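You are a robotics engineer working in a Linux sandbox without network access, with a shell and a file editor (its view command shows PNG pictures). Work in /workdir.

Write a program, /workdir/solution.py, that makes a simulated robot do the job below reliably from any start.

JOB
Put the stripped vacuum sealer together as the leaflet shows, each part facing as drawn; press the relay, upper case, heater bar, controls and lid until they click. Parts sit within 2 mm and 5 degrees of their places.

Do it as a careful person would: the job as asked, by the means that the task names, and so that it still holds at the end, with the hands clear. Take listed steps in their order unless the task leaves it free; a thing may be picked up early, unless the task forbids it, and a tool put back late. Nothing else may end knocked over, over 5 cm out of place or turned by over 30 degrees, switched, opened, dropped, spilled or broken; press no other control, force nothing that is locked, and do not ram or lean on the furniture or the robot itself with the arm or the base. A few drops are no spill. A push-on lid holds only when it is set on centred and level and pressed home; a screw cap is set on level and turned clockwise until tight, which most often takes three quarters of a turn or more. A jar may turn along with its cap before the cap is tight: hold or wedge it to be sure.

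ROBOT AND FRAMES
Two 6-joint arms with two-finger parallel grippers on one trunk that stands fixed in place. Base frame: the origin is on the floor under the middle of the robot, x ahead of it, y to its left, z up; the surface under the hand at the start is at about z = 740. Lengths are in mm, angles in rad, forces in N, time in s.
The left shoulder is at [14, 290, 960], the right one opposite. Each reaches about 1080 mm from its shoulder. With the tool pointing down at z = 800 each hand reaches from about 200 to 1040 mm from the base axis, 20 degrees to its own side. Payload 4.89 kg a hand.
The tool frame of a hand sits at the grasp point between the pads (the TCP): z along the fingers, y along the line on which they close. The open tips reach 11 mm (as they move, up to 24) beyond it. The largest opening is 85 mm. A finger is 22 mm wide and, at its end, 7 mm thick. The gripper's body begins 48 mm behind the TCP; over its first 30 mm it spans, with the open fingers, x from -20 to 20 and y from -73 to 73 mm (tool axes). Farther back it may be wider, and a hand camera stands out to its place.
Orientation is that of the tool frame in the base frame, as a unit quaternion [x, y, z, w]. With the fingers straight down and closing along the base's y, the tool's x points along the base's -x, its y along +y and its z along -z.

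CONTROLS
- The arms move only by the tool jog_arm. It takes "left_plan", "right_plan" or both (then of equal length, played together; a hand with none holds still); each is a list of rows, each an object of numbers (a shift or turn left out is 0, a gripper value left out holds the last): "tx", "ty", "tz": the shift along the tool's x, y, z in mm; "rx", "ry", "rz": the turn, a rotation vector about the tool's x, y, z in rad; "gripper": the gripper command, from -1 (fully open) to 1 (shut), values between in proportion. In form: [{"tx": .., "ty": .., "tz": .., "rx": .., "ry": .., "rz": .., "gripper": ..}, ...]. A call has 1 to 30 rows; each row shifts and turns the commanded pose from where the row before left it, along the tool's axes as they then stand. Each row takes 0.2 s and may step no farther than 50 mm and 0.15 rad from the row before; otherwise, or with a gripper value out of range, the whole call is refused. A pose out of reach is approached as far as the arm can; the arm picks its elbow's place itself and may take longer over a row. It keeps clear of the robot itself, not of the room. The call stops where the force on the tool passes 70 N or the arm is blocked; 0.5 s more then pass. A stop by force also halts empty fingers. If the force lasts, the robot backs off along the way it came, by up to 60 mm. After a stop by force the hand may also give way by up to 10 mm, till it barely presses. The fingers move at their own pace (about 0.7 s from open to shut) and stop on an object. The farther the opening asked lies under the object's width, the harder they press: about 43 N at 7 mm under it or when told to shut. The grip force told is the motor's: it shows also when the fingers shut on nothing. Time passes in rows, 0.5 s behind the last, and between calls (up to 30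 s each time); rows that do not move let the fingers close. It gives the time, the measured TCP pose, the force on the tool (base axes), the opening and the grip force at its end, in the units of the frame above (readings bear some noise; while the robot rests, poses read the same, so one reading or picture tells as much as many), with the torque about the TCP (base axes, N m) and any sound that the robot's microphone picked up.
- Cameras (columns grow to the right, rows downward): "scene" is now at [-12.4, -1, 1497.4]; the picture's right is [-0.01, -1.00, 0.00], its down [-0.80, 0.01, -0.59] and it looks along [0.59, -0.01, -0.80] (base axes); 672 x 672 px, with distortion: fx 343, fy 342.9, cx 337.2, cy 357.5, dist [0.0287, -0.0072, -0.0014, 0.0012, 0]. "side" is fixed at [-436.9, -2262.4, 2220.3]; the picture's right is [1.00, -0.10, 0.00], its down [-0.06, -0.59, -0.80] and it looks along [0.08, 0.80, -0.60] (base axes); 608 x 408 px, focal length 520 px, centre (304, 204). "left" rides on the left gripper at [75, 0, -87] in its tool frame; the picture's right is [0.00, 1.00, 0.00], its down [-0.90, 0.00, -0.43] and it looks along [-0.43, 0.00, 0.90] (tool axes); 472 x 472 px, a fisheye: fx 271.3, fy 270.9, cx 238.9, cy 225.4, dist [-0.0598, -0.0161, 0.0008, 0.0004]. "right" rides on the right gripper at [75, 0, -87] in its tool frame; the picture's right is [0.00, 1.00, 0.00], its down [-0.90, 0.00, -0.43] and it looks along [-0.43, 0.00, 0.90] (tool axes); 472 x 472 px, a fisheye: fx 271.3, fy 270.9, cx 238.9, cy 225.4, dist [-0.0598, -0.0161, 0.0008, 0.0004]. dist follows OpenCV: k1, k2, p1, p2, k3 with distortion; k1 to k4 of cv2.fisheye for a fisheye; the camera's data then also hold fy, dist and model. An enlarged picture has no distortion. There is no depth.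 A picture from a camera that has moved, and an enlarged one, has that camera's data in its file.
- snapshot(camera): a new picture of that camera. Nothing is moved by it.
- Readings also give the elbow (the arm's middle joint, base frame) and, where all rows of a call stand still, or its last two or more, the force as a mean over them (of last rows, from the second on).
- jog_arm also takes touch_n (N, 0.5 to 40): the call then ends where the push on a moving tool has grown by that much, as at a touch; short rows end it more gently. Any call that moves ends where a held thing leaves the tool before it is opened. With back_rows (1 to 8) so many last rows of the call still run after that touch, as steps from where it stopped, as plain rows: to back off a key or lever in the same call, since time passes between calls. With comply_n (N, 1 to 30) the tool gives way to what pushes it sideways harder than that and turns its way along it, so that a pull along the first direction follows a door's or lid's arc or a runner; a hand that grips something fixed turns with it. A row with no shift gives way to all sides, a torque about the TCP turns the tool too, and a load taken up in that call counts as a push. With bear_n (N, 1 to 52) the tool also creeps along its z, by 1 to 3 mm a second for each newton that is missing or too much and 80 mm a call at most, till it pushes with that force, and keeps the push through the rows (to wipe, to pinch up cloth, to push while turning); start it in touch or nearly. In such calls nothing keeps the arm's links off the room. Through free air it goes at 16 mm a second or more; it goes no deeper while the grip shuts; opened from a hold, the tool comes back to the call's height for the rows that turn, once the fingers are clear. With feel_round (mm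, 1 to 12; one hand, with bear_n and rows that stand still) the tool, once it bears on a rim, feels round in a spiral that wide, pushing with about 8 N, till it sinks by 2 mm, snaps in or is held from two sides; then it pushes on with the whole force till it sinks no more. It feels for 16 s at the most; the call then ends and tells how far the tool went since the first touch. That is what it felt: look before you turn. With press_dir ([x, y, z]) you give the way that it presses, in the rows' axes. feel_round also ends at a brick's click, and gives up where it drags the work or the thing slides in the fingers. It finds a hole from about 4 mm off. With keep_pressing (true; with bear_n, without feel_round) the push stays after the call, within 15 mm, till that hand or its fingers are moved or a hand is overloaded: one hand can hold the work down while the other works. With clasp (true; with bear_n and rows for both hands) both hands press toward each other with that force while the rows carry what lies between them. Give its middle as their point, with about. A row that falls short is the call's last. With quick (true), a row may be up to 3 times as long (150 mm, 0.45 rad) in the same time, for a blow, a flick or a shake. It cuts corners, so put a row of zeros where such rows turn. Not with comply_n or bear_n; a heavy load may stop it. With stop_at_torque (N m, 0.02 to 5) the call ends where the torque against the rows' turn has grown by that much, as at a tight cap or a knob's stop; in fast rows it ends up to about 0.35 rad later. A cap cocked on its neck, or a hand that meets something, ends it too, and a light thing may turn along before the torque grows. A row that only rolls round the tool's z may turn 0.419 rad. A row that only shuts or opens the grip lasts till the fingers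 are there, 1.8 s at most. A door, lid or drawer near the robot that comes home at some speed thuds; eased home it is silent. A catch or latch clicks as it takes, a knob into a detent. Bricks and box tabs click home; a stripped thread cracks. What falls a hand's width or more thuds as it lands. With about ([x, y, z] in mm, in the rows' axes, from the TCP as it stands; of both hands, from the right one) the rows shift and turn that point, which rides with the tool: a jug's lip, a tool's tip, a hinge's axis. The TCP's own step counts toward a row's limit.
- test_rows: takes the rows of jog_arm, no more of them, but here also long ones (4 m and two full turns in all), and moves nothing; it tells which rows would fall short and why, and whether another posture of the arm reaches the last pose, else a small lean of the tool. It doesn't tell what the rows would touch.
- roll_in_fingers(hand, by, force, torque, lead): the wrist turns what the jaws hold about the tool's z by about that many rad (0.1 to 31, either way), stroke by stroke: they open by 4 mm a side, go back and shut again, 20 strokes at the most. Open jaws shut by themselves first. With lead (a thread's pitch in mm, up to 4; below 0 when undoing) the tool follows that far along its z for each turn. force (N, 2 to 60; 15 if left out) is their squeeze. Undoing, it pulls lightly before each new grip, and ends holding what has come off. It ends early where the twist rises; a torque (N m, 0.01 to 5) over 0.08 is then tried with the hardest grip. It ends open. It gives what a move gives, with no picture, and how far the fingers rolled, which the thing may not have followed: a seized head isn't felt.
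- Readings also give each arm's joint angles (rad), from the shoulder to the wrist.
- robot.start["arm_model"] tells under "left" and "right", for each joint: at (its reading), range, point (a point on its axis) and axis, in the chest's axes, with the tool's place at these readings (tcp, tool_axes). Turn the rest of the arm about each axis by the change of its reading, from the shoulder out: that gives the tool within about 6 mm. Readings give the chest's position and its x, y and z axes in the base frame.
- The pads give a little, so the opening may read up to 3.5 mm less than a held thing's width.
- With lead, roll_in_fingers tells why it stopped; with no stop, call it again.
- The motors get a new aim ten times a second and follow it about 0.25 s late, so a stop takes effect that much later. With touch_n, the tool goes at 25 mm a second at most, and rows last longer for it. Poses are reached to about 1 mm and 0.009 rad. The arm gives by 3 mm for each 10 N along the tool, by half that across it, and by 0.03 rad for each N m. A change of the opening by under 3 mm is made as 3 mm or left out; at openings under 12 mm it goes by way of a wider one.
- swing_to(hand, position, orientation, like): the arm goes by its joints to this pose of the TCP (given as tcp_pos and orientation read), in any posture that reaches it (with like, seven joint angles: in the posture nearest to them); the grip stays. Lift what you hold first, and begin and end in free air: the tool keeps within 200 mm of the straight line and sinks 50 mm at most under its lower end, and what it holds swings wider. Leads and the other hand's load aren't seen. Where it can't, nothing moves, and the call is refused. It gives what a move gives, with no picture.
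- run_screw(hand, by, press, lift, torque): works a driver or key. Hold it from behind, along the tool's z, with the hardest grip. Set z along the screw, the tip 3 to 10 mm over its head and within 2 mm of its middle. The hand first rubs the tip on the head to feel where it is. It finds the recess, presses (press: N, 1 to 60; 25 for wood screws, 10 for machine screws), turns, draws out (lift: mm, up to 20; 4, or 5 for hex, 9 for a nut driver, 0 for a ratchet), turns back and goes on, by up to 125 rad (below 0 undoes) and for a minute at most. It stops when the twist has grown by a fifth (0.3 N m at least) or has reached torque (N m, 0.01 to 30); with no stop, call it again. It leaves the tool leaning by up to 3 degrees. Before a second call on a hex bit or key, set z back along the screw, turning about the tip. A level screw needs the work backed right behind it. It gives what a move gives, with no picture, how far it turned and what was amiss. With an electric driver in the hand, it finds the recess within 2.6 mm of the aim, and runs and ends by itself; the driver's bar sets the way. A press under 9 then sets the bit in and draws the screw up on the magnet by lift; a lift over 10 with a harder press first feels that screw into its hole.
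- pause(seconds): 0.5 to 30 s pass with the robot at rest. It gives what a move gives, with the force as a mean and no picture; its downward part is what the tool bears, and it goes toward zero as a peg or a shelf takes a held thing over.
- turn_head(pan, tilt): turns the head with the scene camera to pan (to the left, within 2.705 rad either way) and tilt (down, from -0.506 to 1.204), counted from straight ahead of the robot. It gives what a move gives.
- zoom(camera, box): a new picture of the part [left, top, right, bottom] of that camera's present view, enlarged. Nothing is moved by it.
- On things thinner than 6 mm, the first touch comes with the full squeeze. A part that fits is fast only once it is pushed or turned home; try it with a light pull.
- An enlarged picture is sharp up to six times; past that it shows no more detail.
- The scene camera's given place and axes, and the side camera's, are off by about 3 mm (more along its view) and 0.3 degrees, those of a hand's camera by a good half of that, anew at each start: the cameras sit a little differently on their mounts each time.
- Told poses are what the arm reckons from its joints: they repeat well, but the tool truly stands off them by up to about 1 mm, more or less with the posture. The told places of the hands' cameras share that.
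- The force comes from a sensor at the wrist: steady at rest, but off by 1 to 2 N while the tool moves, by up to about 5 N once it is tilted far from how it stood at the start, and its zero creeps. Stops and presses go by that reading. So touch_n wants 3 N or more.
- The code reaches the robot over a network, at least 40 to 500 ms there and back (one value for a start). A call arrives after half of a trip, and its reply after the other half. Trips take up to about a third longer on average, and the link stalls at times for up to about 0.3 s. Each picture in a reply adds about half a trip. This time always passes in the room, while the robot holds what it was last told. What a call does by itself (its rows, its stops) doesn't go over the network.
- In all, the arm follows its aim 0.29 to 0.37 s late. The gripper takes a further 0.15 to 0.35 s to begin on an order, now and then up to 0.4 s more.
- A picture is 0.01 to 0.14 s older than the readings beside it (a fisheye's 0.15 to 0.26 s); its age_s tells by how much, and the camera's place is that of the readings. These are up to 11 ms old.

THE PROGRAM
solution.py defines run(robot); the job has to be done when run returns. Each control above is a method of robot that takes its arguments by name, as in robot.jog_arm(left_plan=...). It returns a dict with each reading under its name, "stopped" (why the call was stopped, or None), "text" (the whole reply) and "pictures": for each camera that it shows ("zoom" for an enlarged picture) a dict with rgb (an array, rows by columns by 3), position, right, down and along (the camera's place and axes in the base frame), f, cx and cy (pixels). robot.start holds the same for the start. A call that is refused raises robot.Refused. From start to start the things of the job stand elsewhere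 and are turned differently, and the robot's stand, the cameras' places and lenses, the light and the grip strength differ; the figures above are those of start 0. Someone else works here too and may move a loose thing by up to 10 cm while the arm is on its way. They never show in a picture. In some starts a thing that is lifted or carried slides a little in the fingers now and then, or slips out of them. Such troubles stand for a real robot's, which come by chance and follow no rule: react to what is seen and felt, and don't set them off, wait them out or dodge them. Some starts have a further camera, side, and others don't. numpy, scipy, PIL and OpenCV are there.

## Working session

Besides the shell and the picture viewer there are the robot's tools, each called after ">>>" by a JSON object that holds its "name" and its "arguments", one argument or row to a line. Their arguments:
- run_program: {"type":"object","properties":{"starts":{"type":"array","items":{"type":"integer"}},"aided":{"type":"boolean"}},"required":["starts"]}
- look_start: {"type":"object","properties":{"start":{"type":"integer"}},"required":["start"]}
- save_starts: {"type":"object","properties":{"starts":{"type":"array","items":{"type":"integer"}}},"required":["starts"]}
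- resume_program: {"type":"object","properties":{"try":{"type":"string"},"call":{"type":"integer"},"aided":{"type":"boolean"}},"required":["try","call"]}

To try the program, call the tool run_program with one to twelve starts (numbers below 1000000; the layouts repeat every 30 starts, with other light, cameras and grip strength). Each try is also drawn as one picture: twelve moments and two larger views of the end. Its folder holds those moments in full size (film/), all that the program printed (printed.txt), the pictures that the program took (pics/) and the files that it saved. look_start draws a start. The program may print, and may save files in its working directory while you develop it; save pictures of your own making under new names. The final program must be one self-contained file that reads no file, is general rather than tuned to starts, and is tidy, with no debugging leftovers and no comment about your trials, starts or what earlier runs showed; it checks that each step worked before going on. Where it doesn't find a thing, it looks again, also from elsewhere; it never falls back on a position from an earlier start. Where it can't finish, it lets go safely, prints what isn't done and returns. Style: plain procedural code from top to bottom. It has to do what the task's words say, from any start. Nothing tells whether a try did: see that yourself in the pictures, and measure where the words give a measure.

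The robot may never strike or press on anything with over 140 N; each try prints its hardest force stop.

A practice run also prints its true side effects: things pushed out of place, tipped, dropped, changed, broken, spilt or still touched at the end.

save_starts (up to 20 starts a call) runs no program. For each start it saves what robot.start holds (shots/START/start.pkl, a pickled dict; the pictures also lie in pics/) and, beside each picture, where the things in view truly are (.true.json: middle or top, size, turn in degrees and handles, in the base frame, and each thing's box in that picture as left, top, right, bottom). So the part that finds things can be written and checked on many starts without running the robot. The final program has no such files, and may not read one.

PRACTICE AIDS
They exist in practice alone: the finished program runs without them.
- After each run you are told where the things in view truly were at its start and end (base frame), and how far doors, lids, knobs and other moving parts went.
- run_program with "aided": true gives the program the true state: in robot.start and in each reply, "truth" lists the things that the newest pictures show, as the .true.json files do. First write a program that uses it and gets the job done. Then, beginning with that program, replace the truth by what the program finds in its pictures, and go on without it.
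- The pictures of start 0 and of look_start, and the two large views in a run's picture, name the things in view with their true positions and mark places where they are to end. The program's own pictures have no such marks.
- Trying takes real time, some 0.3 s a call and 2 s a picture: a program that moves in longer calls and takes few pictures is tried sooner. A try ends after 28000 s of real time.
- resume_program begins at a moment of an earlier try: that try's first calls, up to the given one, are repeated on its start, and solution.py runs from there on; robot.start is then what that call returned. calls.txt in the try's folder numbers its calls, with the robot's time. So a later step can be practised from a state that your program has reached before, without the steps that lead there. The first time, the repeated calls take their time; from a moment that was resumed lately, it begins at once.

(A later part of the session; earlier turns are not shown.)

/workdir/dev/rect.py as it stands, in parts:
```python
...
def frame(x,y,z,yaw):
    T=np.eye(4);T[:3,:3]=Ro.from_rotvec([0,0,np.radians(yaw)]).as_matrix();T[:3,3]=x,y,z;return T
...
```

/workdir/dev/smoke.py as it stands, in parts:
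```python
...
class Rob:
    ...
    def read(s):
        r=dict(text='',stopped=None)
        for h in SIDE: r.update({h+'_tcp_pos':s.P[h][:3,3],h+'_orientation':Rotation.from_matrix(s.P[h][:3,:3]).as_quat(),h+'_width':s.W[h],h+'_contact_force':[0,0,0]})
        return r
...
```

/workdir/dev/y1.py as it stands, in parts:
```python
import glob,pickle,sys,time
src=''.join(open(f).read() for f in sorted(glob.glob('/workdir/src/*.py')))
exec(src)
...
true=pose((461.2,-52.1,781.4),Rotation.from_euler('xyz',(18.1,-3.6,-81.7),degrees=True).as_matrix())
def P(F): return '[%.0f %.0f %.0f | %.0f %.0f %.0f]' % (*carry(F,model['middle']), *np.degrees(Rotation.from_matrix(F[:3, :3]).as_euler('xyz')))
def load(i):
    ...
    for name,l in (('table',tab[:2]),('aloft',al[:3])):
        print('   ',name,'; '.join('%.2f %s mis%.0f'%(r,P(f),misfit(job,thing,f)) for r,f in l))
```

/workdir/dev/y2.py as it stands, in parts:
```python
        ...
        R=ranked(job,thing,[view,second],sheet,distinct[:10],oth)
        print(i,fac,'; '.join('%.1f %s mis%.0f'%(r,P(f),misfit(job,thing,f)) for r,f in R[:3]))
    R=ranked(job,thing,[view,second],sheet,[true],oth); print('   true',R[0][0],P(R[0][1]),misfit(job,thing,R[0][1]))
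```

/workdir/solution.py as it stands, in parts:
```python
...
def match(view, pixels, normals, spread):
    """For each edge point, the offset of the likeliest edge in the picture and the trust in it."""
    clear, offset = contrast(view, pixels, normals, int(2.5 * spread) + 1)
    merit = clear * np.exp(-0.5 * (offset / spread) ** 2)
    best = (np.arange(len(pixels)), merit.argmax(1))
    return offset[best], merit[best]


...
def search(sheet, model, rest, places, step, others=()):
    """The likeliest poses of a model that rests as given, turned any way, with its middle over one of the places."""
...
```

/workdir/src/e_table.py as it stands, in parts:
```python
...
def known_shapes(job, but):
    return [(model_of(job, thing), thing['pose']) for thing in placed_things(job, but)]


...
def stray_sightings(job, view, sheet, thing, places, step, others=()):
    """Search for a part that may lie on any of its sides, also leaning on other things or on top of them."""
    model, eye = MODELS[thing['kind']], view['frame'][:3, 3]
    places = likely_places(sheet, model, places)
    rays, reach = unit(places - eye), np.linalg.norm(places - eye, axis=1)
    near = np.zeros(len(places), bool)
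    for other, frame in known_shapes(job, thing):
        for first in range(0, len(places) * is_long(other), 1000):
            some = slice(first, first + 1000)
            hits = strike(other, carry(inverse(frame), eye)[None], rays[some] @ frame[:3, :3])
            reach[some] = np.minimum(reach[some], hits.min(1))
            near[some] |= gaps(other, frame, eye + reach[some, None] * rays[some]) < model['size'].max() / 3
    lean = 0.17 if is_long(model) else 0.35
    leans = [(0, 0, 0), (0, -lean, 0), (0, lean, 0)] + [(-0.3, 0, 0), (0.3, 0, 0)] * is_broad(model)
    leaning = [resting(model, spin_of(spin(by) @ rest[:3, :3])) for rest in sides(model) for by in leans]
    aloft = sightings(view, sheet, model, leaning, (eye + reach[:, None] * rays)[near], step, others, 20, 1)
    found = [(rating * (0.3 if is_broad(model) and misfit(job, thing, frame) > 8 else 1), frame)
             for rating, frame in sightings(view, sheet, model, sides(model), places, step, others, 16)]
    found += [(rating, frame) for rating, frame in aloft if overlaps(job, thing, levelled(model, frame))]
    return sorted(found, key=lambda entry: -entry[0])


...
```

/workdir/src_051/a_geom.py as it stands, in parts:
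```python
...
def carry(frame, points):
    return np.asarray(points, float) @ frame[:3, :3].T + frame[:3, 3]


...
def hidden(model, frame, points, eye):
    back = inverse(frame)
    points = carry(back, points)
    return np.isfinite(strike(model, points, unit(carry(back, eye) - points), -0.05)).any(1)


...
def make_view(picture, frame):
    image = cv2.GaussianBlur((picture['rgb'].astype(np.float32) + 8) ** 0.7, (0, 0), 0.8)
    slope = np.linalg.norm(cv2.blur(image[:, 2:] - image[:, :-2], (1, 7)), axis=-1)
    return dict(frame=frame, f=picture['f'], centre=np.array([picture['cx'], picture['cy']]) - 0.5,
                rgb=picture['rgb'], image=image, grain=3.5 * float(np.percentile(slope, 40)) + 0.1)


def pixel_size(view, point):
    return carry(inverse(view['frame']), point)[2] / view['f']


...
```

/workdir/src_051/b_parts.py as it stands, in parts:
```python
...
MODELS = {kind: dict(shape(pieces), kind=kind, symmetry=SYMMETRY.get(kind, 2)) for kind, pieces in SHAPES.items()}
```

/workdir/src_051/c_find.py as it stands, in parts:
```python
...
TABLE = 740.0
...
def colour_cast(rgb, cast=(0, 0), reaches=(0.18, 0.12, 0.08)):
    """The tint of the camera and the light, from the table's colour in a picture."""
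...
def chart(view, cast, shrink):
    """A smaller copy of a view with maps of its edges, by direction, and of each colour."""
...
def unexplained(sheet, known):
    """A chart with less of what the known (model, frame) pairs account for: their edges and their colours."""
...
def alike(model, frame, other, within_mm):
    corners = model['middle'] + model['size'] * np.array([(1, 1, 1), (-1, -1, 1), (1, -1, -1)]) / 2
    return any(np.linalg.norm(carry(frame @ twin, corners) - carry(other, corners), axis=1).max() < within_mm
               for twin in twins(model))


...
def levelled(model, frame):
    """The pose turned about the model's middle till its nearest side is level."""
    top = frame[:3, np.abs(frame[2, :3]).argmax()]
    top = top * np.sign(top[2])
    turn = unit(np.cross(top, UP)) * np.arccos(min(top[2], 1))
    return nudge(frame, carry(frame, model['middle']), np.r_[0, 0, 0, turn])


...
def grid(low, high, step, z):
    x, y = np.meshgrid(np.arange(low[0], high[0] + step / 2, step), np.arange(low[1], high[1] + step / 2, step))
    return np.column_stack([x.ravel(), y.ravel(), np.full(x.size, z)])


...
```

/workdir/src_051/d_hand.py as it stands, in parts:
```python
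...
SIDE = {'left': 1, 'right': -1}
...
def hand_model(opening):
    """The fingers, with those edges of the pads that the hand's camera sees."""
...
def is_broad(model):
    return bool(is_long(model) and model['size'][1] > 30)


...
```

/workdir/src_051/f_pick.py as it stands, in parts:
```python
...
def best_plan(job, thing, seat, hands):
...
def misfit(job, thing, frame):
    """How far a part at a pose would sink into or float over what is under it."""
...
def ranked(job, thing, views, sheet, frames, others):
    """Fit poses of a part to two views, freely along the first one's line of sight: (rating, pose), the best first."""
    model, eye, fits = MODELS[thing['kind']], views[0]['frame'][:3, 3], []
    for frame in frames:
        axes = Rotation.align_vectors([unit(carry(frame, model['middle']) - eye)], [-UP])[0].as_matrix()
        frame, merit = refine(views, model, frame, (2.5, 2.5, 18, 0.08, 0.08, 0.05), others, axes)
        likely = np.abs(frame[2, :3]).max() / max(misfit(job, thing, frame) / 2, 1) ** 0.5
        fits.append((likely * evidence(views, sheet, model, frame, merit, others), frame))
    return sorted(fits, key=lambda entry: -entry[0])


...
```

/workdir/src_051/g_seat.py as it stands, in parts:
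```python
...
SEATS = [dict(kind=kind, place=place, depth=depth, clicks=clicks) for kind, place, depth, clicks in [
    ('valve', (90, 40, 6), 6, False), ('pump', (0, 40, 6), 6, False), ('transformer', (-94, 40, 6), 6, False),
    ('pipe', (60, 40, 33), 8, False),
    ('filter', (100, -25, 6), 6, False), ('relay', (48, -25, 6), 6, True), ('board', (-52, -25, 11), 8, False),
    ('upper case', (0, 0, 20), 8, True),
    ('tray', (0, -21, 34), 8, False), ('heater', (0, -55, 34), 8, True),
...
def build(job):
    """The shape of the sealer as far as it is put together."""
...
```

```bash
cd /workdir; awk '/^== gasket/{f=1} f' runs/053_start8/log.txt | grep -E "sightings|HITCH|believe|triang|located|plan|stopped|survey" | cut -c1-200 | head -120
```

```text
  plan 2.6 left 36 50 seat
     sightings v98 ['0.66', '0.50', '0.41']
  located gasket [720.7 504.2 740.0 | 0.0 -0.0 3.3] [720.68 504.18 745.9 ]
  plan 2.6 left 36 50 seat
  held [0.8 0.1 29.8 | 180.0 -0.2 -180.0] vs plan [0.7 0.1 0.8 | 0.0 0.2 0.0]
 HITCH DROP case at [544.  70. 851.]
 HITCH dropped
     sightings v103 ['0.11', '0.11', '0.11', '0.10', '0.10', '0.09'] [588.0 195.8 740.0 | 0.0 0.0 26.9] []
  believe None
 survey ('high',) lower case [515.  47.]; gasket None; knob [ 854. -179.]; catch [ 906. -217.]; catch [ 967. -227.]; blue key [ 498. -140.]; orange key [ 924. -290.]; green key [ 776. -167.]; display 
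     sightings v104 ['0.21', '0.21', '0.20', '0.19', '0.19', '0.18'] [593.9 176.4 747.2 | 11.5 -2.0 27.9] []
  believe None
     sightings v105 ['0.12', '0.11', '0.11', '0.11', '0.10', '0.10'] [574.0 191.0 740.0 | 0.0 -0.0 27.0] []
  believe None
 survey ('aside',) lower case [515.  47.]; gasket None; knob [ 853. -179.]; catch [ 906. -217.]; catch [ 967. -227.]; blue key [ 498. -140.]; orange key [ 924. -290.]; green key [ 776. -167.]; display
     sightings v106 ['0.18', '0.17', '0.15', '0.15', '0.15', '0.15'] [594.8 180.5 745.4 | 13.4 -3.7 25.4] []
  believe [595.1 179.1 745.2 | -0.0 0.0 25.9]
     sightings v107 ['0.54', '0.44', '0.33', '0.31', '0.29', '0.23']
  located lower case [512.8 49.7 740.0 | -0.0 -0.0 31.0] [512.76  49.7  776.  ]
  plan 390.3 left 36 50 fetch
     sightings v110 ['0.23', '0.23', '0.21', '0.16', '0.14', '0.14'] [586.2 171.7 755.0 | 3.3 -11.2 27.6] []
  triangulated [591.6 174.8 756.5 | 7.4 -3.1 27.6] [591.69 173.97 762.34]
  located gasket [591.6 174.8 756.5 | 7.4 -3.1 27.6] [591.69 173.97 762.34]
  plan 447.9 left 36 50 fetch
 HITCH the left hand was stopped on its way
  plan 452.8 right 36 50 fetch
     sightings v112 ['0.21', '0.20', '0.20', '0.17', '0.14', '0.12'] [595.5 177.8 753.5 | 5.9 0.1 28.1] []
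  triangulated [589.3 173.3 762.6 | 5.7 0.3 28.2] [589.64 172.81 768.49]
  located gasket [589.3 173.3 762.6 | 5.7 0.3 28.2] [589.64 172.81 768.49]
  plan 457.1 right 36 50 fetch
 HITCH the right hand was stopped on its way
  plan 465.9 left 36 50 fetch
     sightings v114 ['0.21', '0.17', '0.17', '0.17', '0.16', '0.15'] [590.3 175.7 743.1 | 6.1 0.0 28.1] []
  triangulated [595.9 176.6 777.6 | 27.3 -5.6 27.3] [596.67 173.94 782.81]
  located gasket [595.9 176.6 777.6 | 27.3 -5.6 27.3] [596.67 173.94 782.81]
  plan 417.0 left 36 50 fetch
 HITCH the left hand was stopped on its way
  plan 421.5 right 36 50 fetch
     sightings v116 ['0.13', '0.12', '0.12', '0.11', '0.11', '0.11'] [596.9 190.0 742.9 | 23.4 2.5 29.2] []
  triangulated [595.9 178.7 764.6 | 23.2 -2.1 27.1] [596.76 176.54 770.02]
  located gasket [595.9 178.7 764.6 | 23.2 -2.1 27.1] [596.76 176.54 770.02]
  plan 442.9 right 36.0 50.0 fetch
 HITCH the right hand was stopped on its way
  plan 421.5 left 36 50 fetch
     sightings v118 ['0.22', '0.20', '0.19', '0.18', '0.15', '0.15'] [588.4 175.5 741.9 | 8.2 -0.6 28.0] []
  triangulated [598.2 174.5 777.3 | 18.9 -6.4 26.2] [598.44 172.52 782.83]
  located gasket [598.2 174.5 777.3 | 18.9 -6.4 26.2] [598.44 172.52 782.83]
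  plan 423.0 left 36 50 fetch
 HITCH the left hand was stopped on its way
  plan 465.4 left 36.0 50.0 fetch
     sightings v120 ['0.15', '0.13', '0.13', '0.12', '0.11', '0.10'] [620.8 186.9 739.3 | 4.5 0.8 28.1] []
  triangulated [594.2 200.0 737.3 | 2.7 -2.0 30.2] [594.13 199.67 743.19]
  located gasket [594.2 200.0 737.3 | 2.7 -2.0 30.2] [594.13 199.67 743.19]
  plan 274.3 left 36 50 fetch
 HITCH the gasket could not be taken up
     sightings v122 ['0.11', '0.11', '0.10', '0.10', '0.09', '0.09'] [596.1 203.7 740.0 | -0.0 0.0 29.4] []
  believe None
 survey ('high',) lower case [513.  50.]; gasket None; knob [ 852. -177.]; catch [ 904. -215.]; catch [ 965. -225.]; blue key [ 496. -138.]; orange key [ 922. -287.]; green key [ 775. -165.]; display 
     sightings v123 ['0.21', '0.19', '0.19', '0.17', '0.16', '0.16'] [626.6 187.3 742.1 | -1.5 2.1 25.9] []
  believe [626.8 187.6 742.1 | 0.0 -0.0 25.9]
  plan 512.5 left 36 50 fetch
     sightings v124 ['0.20', '0.18', '0.18', '0.18', '0.15', '0.15'] [587.2 174.9 744.3 | 8.3 2.7 28.7] []
 HITCH the gasket lies elsewhere
  plan 973.1 left 36 50 fetch
     sightings v125 ['0.17', '0.17', '0.17', '0.16', '0.16', '0.15'] [590.1 173.5 754.0 | 1.7 -7.7 27.7] []
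  triangulated [595.6 174.9 774.6 | 18.9 -3.9 27.1] [596.14 173.01 780.14]
  located gasket [595.6 174.9 774.6 | 18.9 -3.9 27.1] [596.14 173.01 780.14]
  plan 488.2 left 36.0 50.0 fetch
 HITCH the left hand was stopped on its way
  plan 500.6 right 36 50 fetch
     sightings v127 ['0.20', '0.19', '0.17', '0.13', '0.12', '0.12'] [586.3 174.5 746.8 | 7.8 -0.8 28.1] []
  triangulated [586.2 174.4 747.2 | 7.3 -1.0 28.1] [586.5  173.71 753.04]
  located gasket [586.2 174.4 747.2 | 7.3 -1.0 28.1] [586.5  173.71 753.04]
  plan 934.5 right 36 50 fetch
 HITCH the right hand did not reach its aim
  plan 988.8 left 36.0 50.0 fetch
     sightings v129 ['0.17', '0.16', '0.15', '0.14', '0.14', '0.13'] [601.5 172.4 759.6 | 1.2 10.9 27.8] []
  triangulated [554.7 153.3 761.5 | -1.0 -9.3 27.9] [553.82 152.9  767.32]
  located gasket [554.7 153.3 761.5 | -1.0 -9.3 27.9] [553.82 152.9  767.32]
  plan 547.6 left 36 50 fetch
   #615 t1322 r n23  -> [562.5 125.5 827. ] y118.0 t0.1 F[-0.5, -0.4, 1.1] w8.1/0 stops so far: 1, the hardest at 70 N | stopped in row 23 (right hand): the force on the tool passed its limit at 70 N 
 HITCH the right hand was stopped on its way
  plan 534.0 right 36 50 fetch
     sightings v131 ['0.21', '0.18', '0.18', '0.17', '0.16', '0.12'] [587.4 172.9 756.1 | 5.0 -1.1 28.2] []
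 HITCH the gasket lies elsewhere
  plan 790.7 left 36 50 fetch
     sightings v132 ['0.18', '0.13', '0.13', '0.12', '0.12', '0.12'] [600.0 172.0 761.4 | 0.7 9.5 27.8] []
  triangulated [603.7 173.6 781.2 | 0.2 -1.6 27.8] [603.56 173.47 787.05]
  located gasket [603.7 173.6 781.2 | 0.2 -1.6 27.8] [603.56 173.47 787.05]
  plan 429.4 left 36 50 fetch
 HITCH the left hand was stopped on its way
  plan 448.2 left 36.0 50.0 fetch
     sightings v134 ['0.27', '0.24', '0.24', '0.23', '0.22', '0.22'] [610.4 179.7 741.3 | -4.7 0.5 28.3] []
  triangulated [591.2 172.8 764.0 | -1.6 -0.4 28.3] [591.1  172.95 769.87]
  located gasket [591.2 172.8 764.0 | -1.6 -0.4 28.3] [591.1  172.95 769.87]
  plan 644.8 left 36 50 fetch
 HITCH the left hand was stopped on its way
  plan 649.9 right 36 50 fetch
     sightings v136 ['0.22', '0.22', '0.20', '0.13', '0.12', '0.09'] [588.6 173.4 755.1 | 5.4 -0.5 28.1] []
  triangulated [587.4 174.6 736.2 | 6.3 -0.5 28.1] [587.69 173.99 742.02]
  located gasket [587.4 174.6 736.2 | 6.3 -0.5 28.1] [587.69 173.99 742.02]
  plan 1235.6 right 36 50 fetch
 HITCH the gasket could not be taken up
     sightings v138 ['0.12', '0.12', '0.10', '0.10', '0.09', '0.09'] [591.5 203.8 740.0 | -0.0 -0.0 32.8] []
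  believe None
 survey ('aside',) lower case [513.  50.]; gasket None; knob [ 851. -176.]; catch [ 904. -215.]; catch [ 965. -225.]; blue key [ 496. -138.]; orange key [ 922. -287.]; green key [ 774. -165.]; display
     sightings v139 ['0.04', '0.04', '0.04', '0.04', '0.01', '0.01'] [851.0 -122.5 740.0 | -0.0 0.0 11.9] []
  believe None
     sightings v140 ['0.12', '0.11', '0.11', '0.11', '0.10', '0.09'] [602.0 206.9 740.0 | 0.0 -0.0 29.4] []
  believe None
 survey ('high',) lower case [513.  50.]; gasket None; knob [ 852. -177.]; catch [ 904. -215.]; catch [ 965. -225.]; blue key [ 496. -138.]; orange key [ 922. -287.]; green key [ 775. -165.]; display 
     sightings v141 ['0.14', '0.14', '0.14', '0.13', '0.13', '0.12'] [586.8 198.5 740.0 | 0.0 0.0 26.8] []
  believe None
     sightings v142 ['0.14', '0.13', '0.12', '0.11', '0.11', '0.10'] [592.8 204.2 740.0 | -0.0 0.0 27.4] []
  believe None
 survey ('aside',) lower case [513.  50.]; gasket None; knob [ 852. -177.]; catch [ 904. -215.]; catch [ 965. -225.]; blue key [ 496. -138.]; orange key [ 922. -287.]; green key [ 775. -165.]; display
     sightings v143 ['0.05', '0.04', '0.04', '0.04', '0.04', '0.04'] [301.4 -283.2 740.0 | 0.0 0.0 148.8] []
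  believe None
     sightings v144 ['0.12', '0.11', '0.11', '0.10', '0.09', '0.08'] [602.1 206.9 740.0 | -0.0 -0.0 29.6] []
  believe None
```

```bash
cd /workdir; awk '/^== lid/{f=1} f' runs/053_start11/log.txt | grep -E "sightings|HITCH|believe|triang|plan|stopped|touch_n|w[0-9.]+/[1-9]" | cut -c1-190 | sed -n 6,130p
```

```text
   #685 t1443 l n13 {'touch_n': 8} -> [708.8 191.7 776.8] y-0.3 t0.1 F[0.2, 0.1, -0.6] w70.4/0 
   #686 t1445 l n1  -> [708.9 191.7 777. ] y-0.3 t0.1 F[0.2, 0.4, -0.6] w57.1/39 
  held [0.6 0.2 37.0 | 180.0 0.1 179.6] vs plan [0.6 0.2 0.2 | 0.0 -0.1 -0.4]
 HITCH DROP case at [551.  -1. 865.]
   #692 t1454 l n1  -> [551.4  -0.5 935.5] y-99.5 t-0.2 F[-0.6, -0.5, -1.3] w0.0/32 
 HITCH dropped
   #693 t1455 l n1  -> [551.4  -0.5 935.5] y-99.5 t-0.2 F[-0.7, -0.4, -1.4] w0.0/32 
     sightings v172 ['0.31', '0.30', '0.29', '0.23', '0.21', '0.21'] [519.4 22.6 770.2 | 28.8 2.0 -82.6] []
  believe [512.7 21.3 771.6 | -0.0 0.0 -83.2]
  plan 59.6 left 56.0 70.0 fetch
     sightings v173 ['0.49', '0.28', '0.22', '0.22', '0.22', '0.21'] [511.8 14.6 751.1 | -19.3 2.3 -90.6] []
  triangulated [514.5 24.2 779.1 | 1.5 5.3 -85.2] [520.36  23.53 791.94]
  plan 42.5 left 56.0 70.0 fetch
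   #715 t1524 l n13 {'touch_n': 8} -> [514.7  20.8 821.5] y-85.3 t5.2 F[0.2, 1.0, -0.6] w70.0/0 
   #717 t1529 l n7 {'touch_n': 4} -> [514.   20.7 814.5] y-85.3 t5.2 F[-0.2, 0.0, -0.1] w70.0/0 
 HITCH the lid was not between the fingers
     sightings v175 ['0.19', '0.19', '0.19', '0.19', '0.18', '0.17'] [508.9 0.4 740.8 | 14.3 -2.2 97.0] []
  believe None
     sightings v176 ['0.27', '0.27', '0.25', '0.25', '0.22', '0.21'] [515.9 22.6 768.9 | 24.6 2.3 -80.5] []
  believe [512.3 21.1 742.9 | -0.0 0.0 94.6]
  plan 480.8 right 56 70 fetch
     sightings v177 ['0.32', '0.26', '0.25', '0.24', '0.23', '0.23'] [516.8 15.8 739.6 | 5.1 0.9 -90.6] []
  triangulated [508.7 18.8 746.1 | -19.5 -6.5 -89.0] [518.71  20.05 755.95]
  plan 525.9 right 56.0 70.0 fetch
   #746 t1615 r n13 {'touch_n': 8} -> [531.9  21.7 813.1] y88.1 t7.1 F[-0.8, -1.2, 0.3] w70.0/0 TOUCH 6 (
 HITCH the right hand was stopped on its way
  plan 531.1 left 56.0 70.0 fetch
     sightings v179 ['0.46', '0.27', '0.25', '0.24', '0.24', '0.20'] [510.8 13.1 751.2 | -20.4 1.3 -90.8] []
  triangulated [525.6 7.2 783.2 | 6.0 0.7 -90.6] [530.31   7.01 796.48]
  plan 50.0 left 56.0 70.0 fetch
   #757 t1646 l n17  -> [481.4   7.5 847.5] y-0.9 t-0.2 F[-0.3, -0.1, -0.5] w0.0/32 
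   #758 t1649 l n12 {'touch_n': 8} -> [481.6   7.6 807.6] y-0.9 t-0.2 F[0.0, -0.4, -0.9] w0.0/32 
   #759 t1652 l n12 {'touch_n': 6} -> [492.9   7.3 808.4] y-0.9 t-0.1 F[-1.2, 0.2, -0.3] w0.0/32 TOUCH 9 (
   #760 t1653 l n2  -> [489.7   7.5 853.4] y-0.9 t-0.2 F[0.4, 0.4, -0.8] w0.0/32 
 HITCH the lid needed more room
   #761 t1654 l n1  -> [489.7   7.4 889.3] y-0.9 t-0.2 F[-0.7, -0.1, -2.0] w0.0/32 
  plan 55.1 right 56.0 70.0 fetch
     sightings v181 ['0.18', '0.17', '0.15', '0.15', '0.14', '0.14'] [518.1 14.7 744.1 | 13.8 -5.2 81.1] []
  triangulated [538.3 -1.0 800.2 | 0.3 6.8 89.0] [532.33   0.62 812.88]
  plan 55.1 right 56.0 70.0 fetch
   #772 t1680 r n13 {'touch_n': 8} -> [539.3   2.1 842.8] y89.1 t6.8 F[-0.4, -1.3, 0.1] w70.0/0 
   #774 t1685 r n8 {'touch_n': 4} -> [538.6   4.2 835.6] y89.1 t6.8 F[0.0, -0.8, -0.2] w70.0/0 
 HITCH the lid was not between the fingers
     sightings v183 ['0.11', '0.08', '0.08', '0.08', '0.07', '0.07'] [526.4 26.1 740.0 | 0.0 0.0 -96.4] []
  believe None
     sightings v184 ['0.30', '0.27', '0.25', '0.23', '0.22', '0.21'] [525.8 22.0 763.4 | 30.3 -1.2 -84.9] []
  believe [518.4 42.8 748.5 | -0.0 0.0 85.4]
  plan 493.8 left 56 70 fetch
     sightings v185 ['0.35', '0.32', '0.31', '0.31', '0.31', '0.30'] [512.6 18.7 753.4 | -17.8 2.1 -95.1] []
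  triangulated [511.9 17.5 741.9 | -20.9 -7.0 -91.0] [522.18  18.49 751.56]
  plan 559.5 left 56.0 63.0 fetch
   #803 t1767 l n13 {'touch_n': 8} -> [537.4  19.8 814.7] y-93.6 t-7.2 F[-0.5, 1.1, 0.2] w63.2/0 TOUCH 5 (
 HITCH the left hand was stopped on its way
  plan 567.2 right 56.0 63.0 fetch
     sightings v187 ['0.23', '0.22', '0.21', '0.21', '0.20', '0.20'] [516.7 -10.3 736.8 | 12.3 0.8 92.9] []
  triangulated [526.3 20.3 777.6 | 13.9 0.6 92.1] [523.39  20.34 791.38]
  plan 147.9 right 57.2 71.2 fetch
 HITCH the lid could not be taken up
     sightings v189 ['0.14', '0.12', '0.12', '0.11', '0.11', '0.11'] [533.1 -4.3 782.6 | 22.5 -0.1 82.8] []
  believe None
     sightings v190 ['0.27', '0.26', '0.23', '0.21', '0.21', '0.21'] [519.8 23.5 773.4 | 22.3 2.6 -78.5] []
  believe [518.6 27.2 755.1 | 0.0 0.0 -82.7]
  plan 499.3 right 56.0 70.0 fetch
     sightings v191 ['0.22', '0.21', '0.20', '0.20', '0.19', '0.19'] [511.4 31.8 748.2 | -2.2 12.7 -92.6] []
  triangulated [530.3 14.3 783.8 | 20.2 1.5 -92.4] [531.58  13.85 797.77]
  plan 67.2 right 56.0 70.0 fetch
   #833 t1853 r n13 {'touch_n': 8} -> [517.8  14.9 824.1] y87.0 t-1.5 F[1.0, -1.0, -1.2] w70.0/0 
   #835 t1857 r n7 {'touch_n': 4} -> [517.3  13.  816.7] y87.0 t-1.5 F[-0.1, -1.3, -0.7] w70.0/0 
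 HITCH the lid was not between the fingers
     sightings v193 ['0.06', '0.05', '0.05', '0.05', '0.05', '0.05'] [906.6 -162.2 740.0 | -0.0 -0.0 -90.6] []
  believe None
     sightings v194 ['0.31', '0.27', '0.25', '0.25', '0.23', '0.23'] [526.8 22.1 762.1 | 30.2 -1.9 -85.4] []
  believe [506.1 -14.0 755.4 | -0.0 0.0 -94.5]
  plan 483.1 right 56.0 70.0 fetch
     sightings v195 ['0.20', '0.20', '0.20', '0.20', '0.19', '0.18'] [519.3 -13.6 742.7 | 10.2 1.9 94.4] []
  triangulated [527.7 21.3 751.0 | 2.9 10.4 86.2] [522.39  23.98 763.82]
  plan 555.6 right 56.0 63.0 fetch
   #864 t1931 r n13 {'touch_n': 8} -> [530.4  19.8 803. ] y-94.4 t12.5 F[-1.3, -0.4, 2.5] w62.9/0 TOUCH 11 
 HITCH the right hand was stopped on its way
  plan 572.2 left 56.0 70.0 fetch
     sightings v197 ['0.20', '0.18', '0.16', '0.16', '0.16', '0.16'] [517.3 -18.2 740.1 | 12.4 2.4 93.3] []
 HITCH the lid lies elsewhere
  plan 577.2 left 56.0 70.0 fetch
     sightings v198 ['0.27', '0.26', '0.25', '0.24', '0.22', '0.20'] [523.2 22.4 739.9 | 5.4 -3.3 87.6] []
 HITCH the lid lies elsewhere
  plan 577.4 left 56.0 70.0 fetch
     sightings v199 ['0.25', '0.22', '0.21', '0.21', '0.20', '0.17'] [518.1 4.0 742.2 | 14.4 0.1 82.6] []
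  triangulated [520.9 -12.9 783.9 | -6.4 3.9 -95.9] [528.21 -14.5  795.78]
  plan 83.6 left 56.0 70.0 fetch
   #882 t1984 l n17  -> [479.4  -9.2 839.9] y-6.0 t-0.2 F[-0.5, 0.0, -1.6] w0.0/28 
   #883 t1988 l n12 {'touch_n': 8} -> [479.   -9.  801.3] y-6.0 t-0.2 F[0.0, 0.2, -1.4] w0.0/28 
   #884 t1990 l n12 {'touch_n': 6} -> [485.9 -10.1 801.6] y-6.0 t0.1 F[-0.6, -0.1, -0.6] w0.0/28 TOUCH 7 (
   #885 t1991 l n2  -> [482.1 -10.1 846.1] y-5.8 t-0.4 F[-0.4, -0.3, -2.1] w0.0/27 
 HITCH the lid needed more room
   #886 t1992 l n1  -> [481.8  -9.9 890.1] y-5.8 t-0.4 F[-0.1, -0.4, -2.7] w0.0/28 
  plan 89.7 right 56.0 70.0 fetch
     sightings v201 ['0.19', '0.18', '0.18', '0.17', '0.16', '0.16'] [517.5 17.1 742.8 | 12.5 9.4 85.8] []
 HITCH the lid lies elsewhere
  plan 560.4 left 56.0 70.0 fetch
     sightings v202 ['0.13', '0.11', '0.11', '0.10', '0.10', '0.10'] [521.8 19.4 749.4 | 10.5 1.5 81.5] []
  triangulated [527.8 -14.3 787.1 | 8.6 6.1 88.6] [523.72 -12.74 800.49]
  plan 90.1 left 56.0 70.0 fetch
   #902 t2038 l n13 {'touch_n': 8} -> [533.5  -3.4 826.1] y87.6 t28.6 F[0.8, -2.4, -0.8] w70.7/0 
   #904 t2043 l n8 {'touch_n': 4} -> [533.4  -2.8 818.5] y87.7 t28.6 F[0.8, -3.4, -1.3] w70.7/0 
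 HITCH the lid was not between the fingers
     sightings v204 ['0.06', '0.06', '0.05', '0.05', '0.05', '0.05'] [632.0 117.4 767.1 | -3.3 11.4 -5.3] []
  believe None
     sightings v205 ['0.30', '0.27', '0.26', '0.26', '0.22', '0.21'] [515.7 23.2 773.1 | 23.1 -3.4 -87.9] []
  believe [519.4 20.3 753.5 | 0.0 0.0 98.0]
  plan 531.8 left 56.0 70.0 fetch
     sightings v206 ['0.25', '0.23', '0.21', '0.20', '0.20', '0.20'] [521.9 -26.6 740.0 | -0.0 -0.0 88.9] []
 HITCH the lid lies elsewhere
  plan 592.0 right 56.0 70.0 fetch
     sightings v207 ['0.21', '0.14', '0.14', '0.13', '0.13', '0.13'] [561.5 -70.0 740.0 | -0.0 -0.0 111.6] []
 HITCH the lid lies elsewhere
  plan 809.9 right 56.0 70.0 fetch
     sightings v208 ['0.05', '0.04', '0.04', '0.04', '0.04', '0.04'] [552.2 -43.9 773.1 | 15.4 -1.4 92.6] []
 HITCH the lid is not where it was seen
     sightings v209 [] [] []
  believe None
     sightings v210 ['0.28', '0.25', '0.24', '0.23', '0.21', '0.20'] [518.7 23.4 769.3 | 22.4 -1.8 -86.5] []
  believe [508.1 -19.0 760.3 | 0.0 0.0 -101.8]
  plan 502.7 left 56.0 70.0 fetch
     sightings v211 ['0.18', '0.16', '0.16', '0.15', '0.15', '0.15'] [518.2 -14.5 740.6 | 12.8 0.1 93.6] []
  triangulated [531.6 -6.3 786.9 | 23.7 5.7 -93.7] [531.96  -7.77 800.9 ]
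```

```bash
cd /workdir; python3 dev/v.py 053_start11 173,174,177,179,180,185 3 0.8; cat dev/v.py | head -30
```

```text
from lib import *
import sys
def load(run):
    d=glob.glob(f'/workdir/runs/{run}*')[0]
    return pickle.load(open(d+'/log.pkl','rb'))
def built(n):
    j=dict(done=SEATS[:n]);build(j);return j['built']
def view_of(e):
    rgb=cv2.imdecode(e['jpg'],1)
    return dict(make_view(dict(rgb=rgb,f=e['f'],cx=e['centre'][0]+.5,cy=e['centre'][1]+.5),e['frame']))
def show(e,over=True,s=1,gam=0.7):
    v=view_of(e);last={}
    for nm,f0,f1,m,who in e['fits']:
        if nm not in last or who!=last[nm][2] or m>last[nm][1]: last[nm]=(f1,m,who)
    items=[(built(e['done']) if nm=='built' else hand_model(e['width']) if nm=='hand' else MODELS[nm],f) for nm,(f,m,w) in last.items()]
    if 'things' in e: items=[(built(e['done']) if k=='lower case' else MODELS[k],f) for k,f in e['things']]
    im=draw(v,[],s=s,gam=gam)
    if over:
        for i,it in enumerate(items):
            oth=([(hand_model(e['width']),e['tool'])] if 'tool' in e else [])+[o for j,o in enumerate(items) if j!=i and 'tool' in e]
            draw(v,[it],oth,s=s,im=im)
    return im
if __name__=='__main__':
    V=load(sys.argv[1])['views']
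    if len(sys.argv)==2: print(' '.join('%d:%s'%(e['id'],e['tag']) for e in V))
    else:
        ids=sys.argv[2].split(',');s=float(sys.argv[4]) if len(sys.argv)>4 else 1
        mont([show(V[int(i.rstrip('r'))],not i.endswith('r'),s) for i in ids],int(sys.argv[3]),'/workdir/pics/m.png',1,['%s %s'%(i,V[int(i.rstrip('r'))]['tag']) for i in ids])
```

View /workdir/pics/m.png

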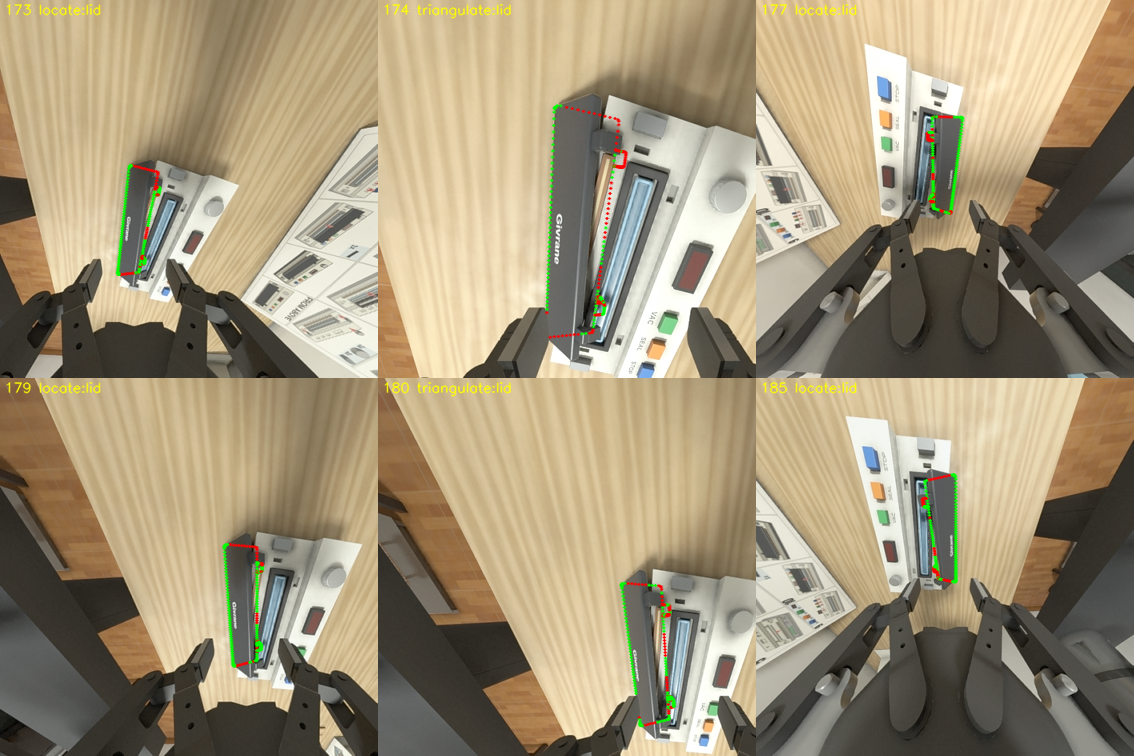

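```bash
cd /workdir; python3 - <<'EOF'
import glob,re,collections
n=0;c=collections.Counter();ev=[]
for d in sorted(glob.glob('runs/0*_start*')):
    try: s=open(d+'/log.txt').read(); sol=open(d+'/solution.py').read()
    except: continue
    if 'DROP_KINDS' in sol or '_STATES' in sol or '== lid' not in s: continue
    n+=1; kind=None
    for l in s.split('\n'):
        m=re.match(r'== (.*) \(call',l)
        if m: kind=m[1]
        if 'held thing left' in l:
            c[kind]+=1; ev.append((d[5:],kind,re.search(r'n\d+ .*?-> \[.*?\]',l)[0],re.search(r'row \d+',l)[0]))
print(n,sum(c.values()),c)
for e in ev:
    if e[1] in('lid','gasket','upper case'): print(e)
EOF
```

```text
69 32 Counter({'lid': 13, 'pump': 5, 'transformer': 3, 'heater': 3, 'catch': 3, 'display': 2, 'filter': 2, 'upper case': 1})
('035_start10', 'lid', "n26 {'touch_n': 34} -> [532.3  60.7 803. ]", 'row 25')
('035_start15', 'upper case', 'n20  -> [685.   77.8 848. ]', 'row 5')
('038_start18', 'lid', "n26 {'touch_n': 34} -> [497.  138.6 803.5]", 'row 23')
('039_start18', 'lid', "n26 {'touch_n': 34} -> [496.9 138.2 803.7]", 'row 24')
('040_start24', 'lid', "n26 {'touch_n': 34} -> [488.1 150.7 803.6]", 'row 25')
('043_start26', 'lid', "n26 {'touch_n': 34} -> [518.4  81.1 803.1]", 'row 26')
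('043_start27', 'lid', "n26 {'touch_n': 34} -> [473.2 -12.5 803.5]", 'row 26')
('043_start28', 'lid', "n26 {'touch_n': 34} -> [566.9  -4.3 803.4]", 'row 25')
('046_start44', 'lid', 'n24  -> [562.9 214.8 866. ]', 'row 5')
('051_start46', 'lid', "n26 {'touch_n': 34} -> [504.   58.2 803.1]", 'row 25')
('051_start52', 'lid', "n26 {'touch_n': 34} -> [694.5  42.9 803.5]", 'row 26')
('051_start55', 'lid', "n26 {'touch_n': 34} -> [395.8  -8.3 803.5]", 'row 24')
('051_start57', 'lid', "n26 {'touch_n': 34} -> [472.4 -12.5 802.9]", 'row 26')
('052_start63', 'lid', 'n15  -> [463.1 -84.6 864.1]', 'row 14')
```

```bash
cd /workdir; cat > dev/y3.py <<'EOF'
import glob,pickle,sys,time
src=''.join(open(f).read() for f in sorted(glob.glob('/workdir/src/*.py')))
src=src.replace("[(-0.3, 0, 0), (0.3, 0, 0)] * is_broad(model)","[(roll, 0, 0) for roll in (-0.9, -0.6, -0.3, 0.3, 0.6, 0.9)] * is_broad(model)")
src=src.replace("top = frame[:3, np.abs(frame[2, :3]).argmax()]","top = frame[:3, 2 if is_broad(model) else np.abs(frame[2, :3]).argmax()]")
src=src.replace("likely = np.abs(frame[2, :3]).max() /","likely = np.abs(frame[2, :3]).max() /")
exec(src)
np.set_printoptions(precision=1,suppress=True,linewidth=200)
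L=pickle.load(open('/workdir/runs/053_start11/log.pkl','rb'))
job=pickle.loads(L['states'][669]); build(job); job.update(shunned=[],detour=40)
thing=job['loose'][0]; model=MODELS['lid']; print(model['size'],model['middle'])
def P(F): return '[%.0f %.0f %.0f | %.0f %.0f %.0f]' % (*carry(F,model['middle']), *np.degrees(Rotation.from_matrix(F[:3, :3]).as_euler('xyz')))
def load(i):
    v=L['views'][i]; rgb=cv2.imdecode(v['jpg'],1)
    return v, make_view(dict(rgb=rgb,f=v['f'],cx=v['centre'][0]+.5,cy=v['centre'][1]+.5),v['frame'])
for i in (173,177,179,185,191,195):
    v,view=load(i); v2,second=load(i+1); hand=v['hand']; middle=np.array((520,20,780),float)
    others=[(hand_model(v['width']),v['tool']),(job['built'],job['case']['pose'])]
    reach=45; step=4; t=time.time()
    cast=colour_cast(view['rgb'],job['cast'][hand],(0.12,0.08))
    sheet=unexplained(chart(view,cast,step/1.6/pixel_size(view,middle)),known_shapes(job,thing))
    places=grid(middle-reach,middle+reach,step,TABLE); places=places[~hidden(*others[0],places,view['frame'][:3,3])]
    found=stray_sightings(job,view,sheet,thing,places,step,others)
    print(i,'%.0fs'%(time.time()-t),'; '.join('%.2f %s mis%.0f'%(r,P(f),misfit(job,thing,f)) for r,f in found[:4]))
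    oth=[others[0],(hand_model(v2['width']),v2['tool']),others[1]]
    fs=[f for r,f in found]
    distinct=[f for n,f in enumerate(fs) if not any(alike(model,f,o,4) for o in fs[:n])]
    R=ranked(job,thing,[view,second],sheet,distinct[:10],oth)
    print('     ','; '.join('%.1f %s mis%.0f'%(r,P(f),misfit(job,thing,f)) for r,f in R[:3]))
    thing.update(pose=R[0][1],strayed=True)
    p=best_plan(job,thing,SEATS[-1],SIDE); T=thing['pose']@p['hold']; print('      plan',round(p['cost']),p['hand'],p['span'],T[:3,3],T[:3,2])
EOF
time python3 dev/y3.py; grep -n "def lid" -A16 src/b_parts.py
```

```text
[233.2  68.4  25.4] [ 0.   6.1 12.7]
173 7s 0.34 [522 17 767 | -20 4 -91] mis10; 0.33 [521 10 784 | -32 0 -89] mis7; 0.32 [518 21 769 | -33 5 -91] mis10; 0.31 [513 11 777 | -48 -0 -91] mis10
      2.2 [516 19 786 | -56 6 90] mis5; 1.7 [522 21 809 | 49 -9 -91] mis3; 1.2 [522 14 760 | -20 2 -91] mis10
      plan 51 right 56.0 [505.1  32.9 799.5] [ 0.6 -0.7 -0.4]
177 7s 0.24 [517 -25 753 | 0 0 88] mis6; 0.23 [510 6 774 | -57 0 90] mis7; 0.23 [522 41 754 | 1 2 -91] mis10; 0.23 [513 12 770 | -51 -3 88] mis10
      1.6 [510 7 776 | -58 3 90] mis4; 1.4 [519 -11 809 | 54 -2 -92] mis4; 1.1 [511 20 768 | -55 6 90] mis15
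      plan 301 left 56.0 [498.8  -4.7 791.1] [ 0.6  0.6 -0.4]
179 6s 0.33 [515 10 773 | -48 -1 -90] mis10; 0.33 [522 28 752 | 0 1 -91] mis10; 0.29 [511 19 772 | -58 2 89] mis6; 0.27 [518 27 768 | -17 -2 -88] mis10
      6.2 [520 22 786 | 50 -10 -89] mis0; 4.0 [511 18 780 | -59 4 89] mis3; 3.1 [513 16 786 | -60 4 89] mis3
      plan 87 right 56.0 [502.8  35.4 790.8] [ 0.6 -0.7 -0.4]
185 6s 0.41 [526 43 753 | 4 -2 -92] mis10; 0.38 [519 27 773 | -44 -1 -93] mis10; 0.31 [516 13 778 | -53 7 90] mis8; 0.31 [516 16 776 | -54 4 89] mis5
      2.3 [516 16 777 | -55 4 88] mis4; 1.8 [527 44 760 | 5 -6 -91] mis10; 1.4 [513 6 775 | -50 -5 85] mis7
      plan 190 right 56.0 [505.8  30.1 790.8] [ 0.6 -0.7 -0.4]
191 5s 0.35 [513 11 774 | -52 -1 -91] mis10; 0.29 [514 24 772 | -49 6 -92] mis11; 0.24 [514 19 775 | -50 6 89] mis8; 0.22 [520 19 769 | -33 -1 -92] mis10
      2.7 [530 18 802 | 23 2 -92] mis3; 1.0 [520 15 750 | -28 -5 -91] mis25; 1.0 [515 21 771 | -46 9 89] mis16
      plan 43 left 56.0 [514.7  17.9 821.6] [ 0.4  0.  -0.9]
195 6s 0.25 [516 3 772 | -46 -0 -92] mis10; 0.24 [514 27 771 | -51 4 -92] mis10; 0.21 [519 18 781 | -51 5 88] mis3; 0.21 [523 12 795 | 5 3 88] mis1
      2.3 [514 17 775 | -56 2 87] mis4; 2.0 [520 20 781 | -49 8 89] mis4; 1.5 [521 9 787 | 6 2 88] mis3
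      plan 275 right 56.0 [503.3  30.8 788.7] [ 0.6 -0.7 -0.4]
60:def lid():
61-    return [rounded(block(0, 0, 233.2, 56.2, 14.2, 25.4, 'dark', 1.7, 1.7, 1.7))] + both(lambda s: [
62-        rounded(block(85 * s, 33, 13.4, 14, 15.4, 22.4, 'dark', 0.8, 0.8, 0.8)),
63-        block(85 * s, 37.3, 14, 6, 0, 16.4, 'dark', 0.8), block(111 * s, 0.5, 5, 12, 0, 14.2, 'dark', 0.8)])
64-
65-
66-def key_top(colour):
67-    top = np.array(oblong(0, 0, 19.6, 13.6, 13.8))
68-    return [rounded(block(0, 0, 20, 14, 0, 14, colour, 1.2, 0.5, 0.6))] + [
69-        lines([start, end], False, unit(np.cross(end - start, UP))) for start, end in zip(top, np.roll(top, -1, 0))]
70-
71-
72-def gasket(squash=1.0):
73-    return hollow(0, 0, 199.4, 35.4 * squash, 186, 22 * squash, 0, 11.8, 'black')
74-
75-
76-SHAPES = {
real	0m49.121s
user	1m34.992s
sys	0m0.495s
```

```bash
cd /workdir; awk '/^== filter/{f=1} /^== relay/{f=0} f' runs/053_start20/log.txt | grep -v "best v" | cut -c1-190 | tail -22; awk '/^== upper/{f=1} /^== tray/{f=0} f' runs/053_start20/log.txt | grep -E "sightings|HITCH|believe|triang|plan|stopped|touch_n|to go" | cut -c1-190
```

```text
   #132 t250 l n3  -> [ 715.3 -136.3  817.9] y26.5 t-0.1 F[0.3, -0.5, 0.2] w70.5/0 
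     sightings v30 ['0.92']
  located filter [647.6 -168.9 740.0 | -0.0 -0.0 -23.0] [ 647.57 -168.85  750.  ]
  plan 5.7 left 18 32 seat
   #136 t255 l n11  -> [ 647.7 -168.8  813.2] y-23.2 t-0.2 F[0.0, -0.1, -0.2] w32.4/0 
   #137 t258 l n13 {'touch_n': 8} -> [ 647.5 -168.5  773.3] y-23.1 t-0.2 F[-0.2, 0.1, 0.4] w32.4/0 
   #138 t259 l n1  -> [ 647.4 -168.5  773.3] y-23.1 t-0.2 F[-0.1, -0.3, 0.5] w17.9/33 
  held [0.1 0.2 33.3 | -180.0 0.2 0.3] vs plan [-0.0 0.2 0.1 | 0.0 0.2 0.3]
   #141 t263 l n13  -> [573.8 202.2 835.3] y-15.6 t-0.2 F[-0.3, -0.9, 0.0] w17.9/34 
   #143 t268 l n18 {'touch_n': 6} -> [572.4 202.8 790.8] y-15.6 t-0.2 F[-0.3, -0.5, 0.3] w17.9/33 
   #146 t270 l n1  -> [572.4 202.9 790.8] y-15.6 t-0.3 F[-0.4, -0.3, 0.1] w17.9/33 
      to go 11.5 off [0.14 0.5 ]
   #147 t274 l n23 {'touch_n': 10} -> [572.5 202.5 779.4] y-15.6 t-0.3 F[0.0, 0.0, 1.3] w17.9/33 TOUCH 17 
      to go 0.1 off [-0.27  0.45]
   #148 t276 l n1  -> [572.5 202.5 779.4] y-15.6 t-0.3 F[0.0, -0.1, 0.8] w26.4/0 
   #149 t277 l n1  -> [572.3 202.5 803.9] y-15.6 t-0.3 F[-0.9, -0.9, 0.2] w26.4/0 
   #150 t278 l n1  -> [572.7 202.6 810.1] y-15.6 t-0.1 F[-0.2, -0.6, -0.4] w26.4/0 
   #151 t279 l n1  -> [572.7 202.5 810.2] y-15.6 t-0.2 F[-0.3, -0.7, -0.3] w0.0/35 
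   #152 t281 l n3  -> [573.  202.6 801.3] y-15.6 t-0.2 F[-0.2, -0.5, 0.2] w0.0/35 
   #153 t284 l n20 {'touch_n': 8} -> [572.9 202.7 789.9] y-15.6 t-0.1 F[-0.1, -0.3, 1.1] w0.0/33 TOUCH 16 
   #154 t285 l n1  -> [573.4 202.9 809.7] y-15.6 t-0.1 F[-0.1, 0.2, -0.6] w0.0/35 
  proud -0.1
  plan 3.1 left 51 65 seat
     sightings v54 ['0.66', '0.66', '0.49', '0.26', '0.26', '0.22']
  plan 3.0 left 51 65 seat
   #242 t452 l n12 {'touch_n': 8} -> [768.7  98.8 785.3] y92.3 t-0.2 F[-0.3, -0.4, 0.8] w65.7/0 
  held [0.2 40.4 45.1 | -180.0 0.2 0.3] vs plan [0.2 -0.1 -0.6 | 0.0 0.2 0.3]
 HITCH DROP table at [664. 107. 848.]
 HITCH dropped
     sightings v59 ['0.41', '0.40', '0.34', '0.30', '0.28', '0.28'] [682.7 140.9 748.2 | 2.8 -0.4 151.4] []
  believe [683.5 141.9 748.2 | 0.0 -0.0 151.4]
  plan 40.2 left 51.0 65.0 fetch
     sightings v60 ['0.57', '0.36', '0.35', '0.32', '0.32', '0.30'] [672.7 143.5 756.9 | 1.7 -5.6 153.6] []
  triangulated [672.5 142.4 756.2 | 3.3 -4.8 153.9] [675.08 142.8  782.03]
  plan 40.2 left 51.0 65.0 fetch
   #272 t559 l n12 {'touch_n': 8} -> [660.8 107.3 810.2] y-25.9 t5.0 F[-0.9, 0.3, 0.7] w65.3/0 
   #274 t564 l n8 {'touch_n': 4} -> [659.4 106.3 803.1] y-25.9 t5.0 F[-0.5, 0.4, 0.0] w65.3/0 
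  held [0.7 40.5 45.2 | -180.0 -0.5 -0.0] vs plan [1.1 -0.0 -0.5 | 0.0 -0.5 -0.0]
   #283 t579 l n7 {'touch_n': 8} -> [399.1 384.8 815. ] y4.0 t0.6 F[0.2, -0.6, -3.3] w50.8/42 
   #284 t586 l n42 {'touch_n': 4} -> [399.3 384.4 786.4] y4.0 t0.5 F[-0.2, -0.2, -3.2] w50.8/42 TOUCH 30 
     sightings v64 ['0.49', '0.33', '0.28', '0.27', '0.22', '0.22']
  HITCH? all in place True
  plan 1.4 left 51 65 seat
     sightings v67 ['0.73', '0.43', '0.40', '0.40', '0.38', '0.37'] [395.6 425.3 740.0 | -0.0 0.0 -175.8] []
  plan 1.4 left 51 65 seat
   #299 t636 l n12 {'touch_n': 8} -> [398.6 384.4 785.5] y4.0 t0.1 F[-0.9, -0.6, 0.2] w65.7/0 
  held [0.4 40.5 45.6 | -180.0 -0.1 -0.0] vs plan [0.5 0.0 -0.1 | 0.0 -0.1 -0.0]
   #307 t650 l n12 {'touch_n': 6} -> [519.9  94.9 819.3] y-83.4 t0.0 F[-0.4, -0.1, -2.6] w50.8/43 
      to go 13.6 off [-0.48 -0.1 ]
   #311 t658 l n26 {'touch_n': 10} -> [519.9  95.1 806.9] y-83.4 t0.2 F[-0.5, 0.0, -1.7] w50.8/43 TOUCH 17 
      to go 1.3 off [-0.16 -0.26]
   #312 t662 l n25 {'touch_n': 34} -> [519.8  95.5 805.7] y-83.4 t0.2 F[-2.3, -0.1, 1.5] w50.8/43 heard: snap | TOUCH 16 
      to go 0.1 off [ 0.25 -0.21]
```

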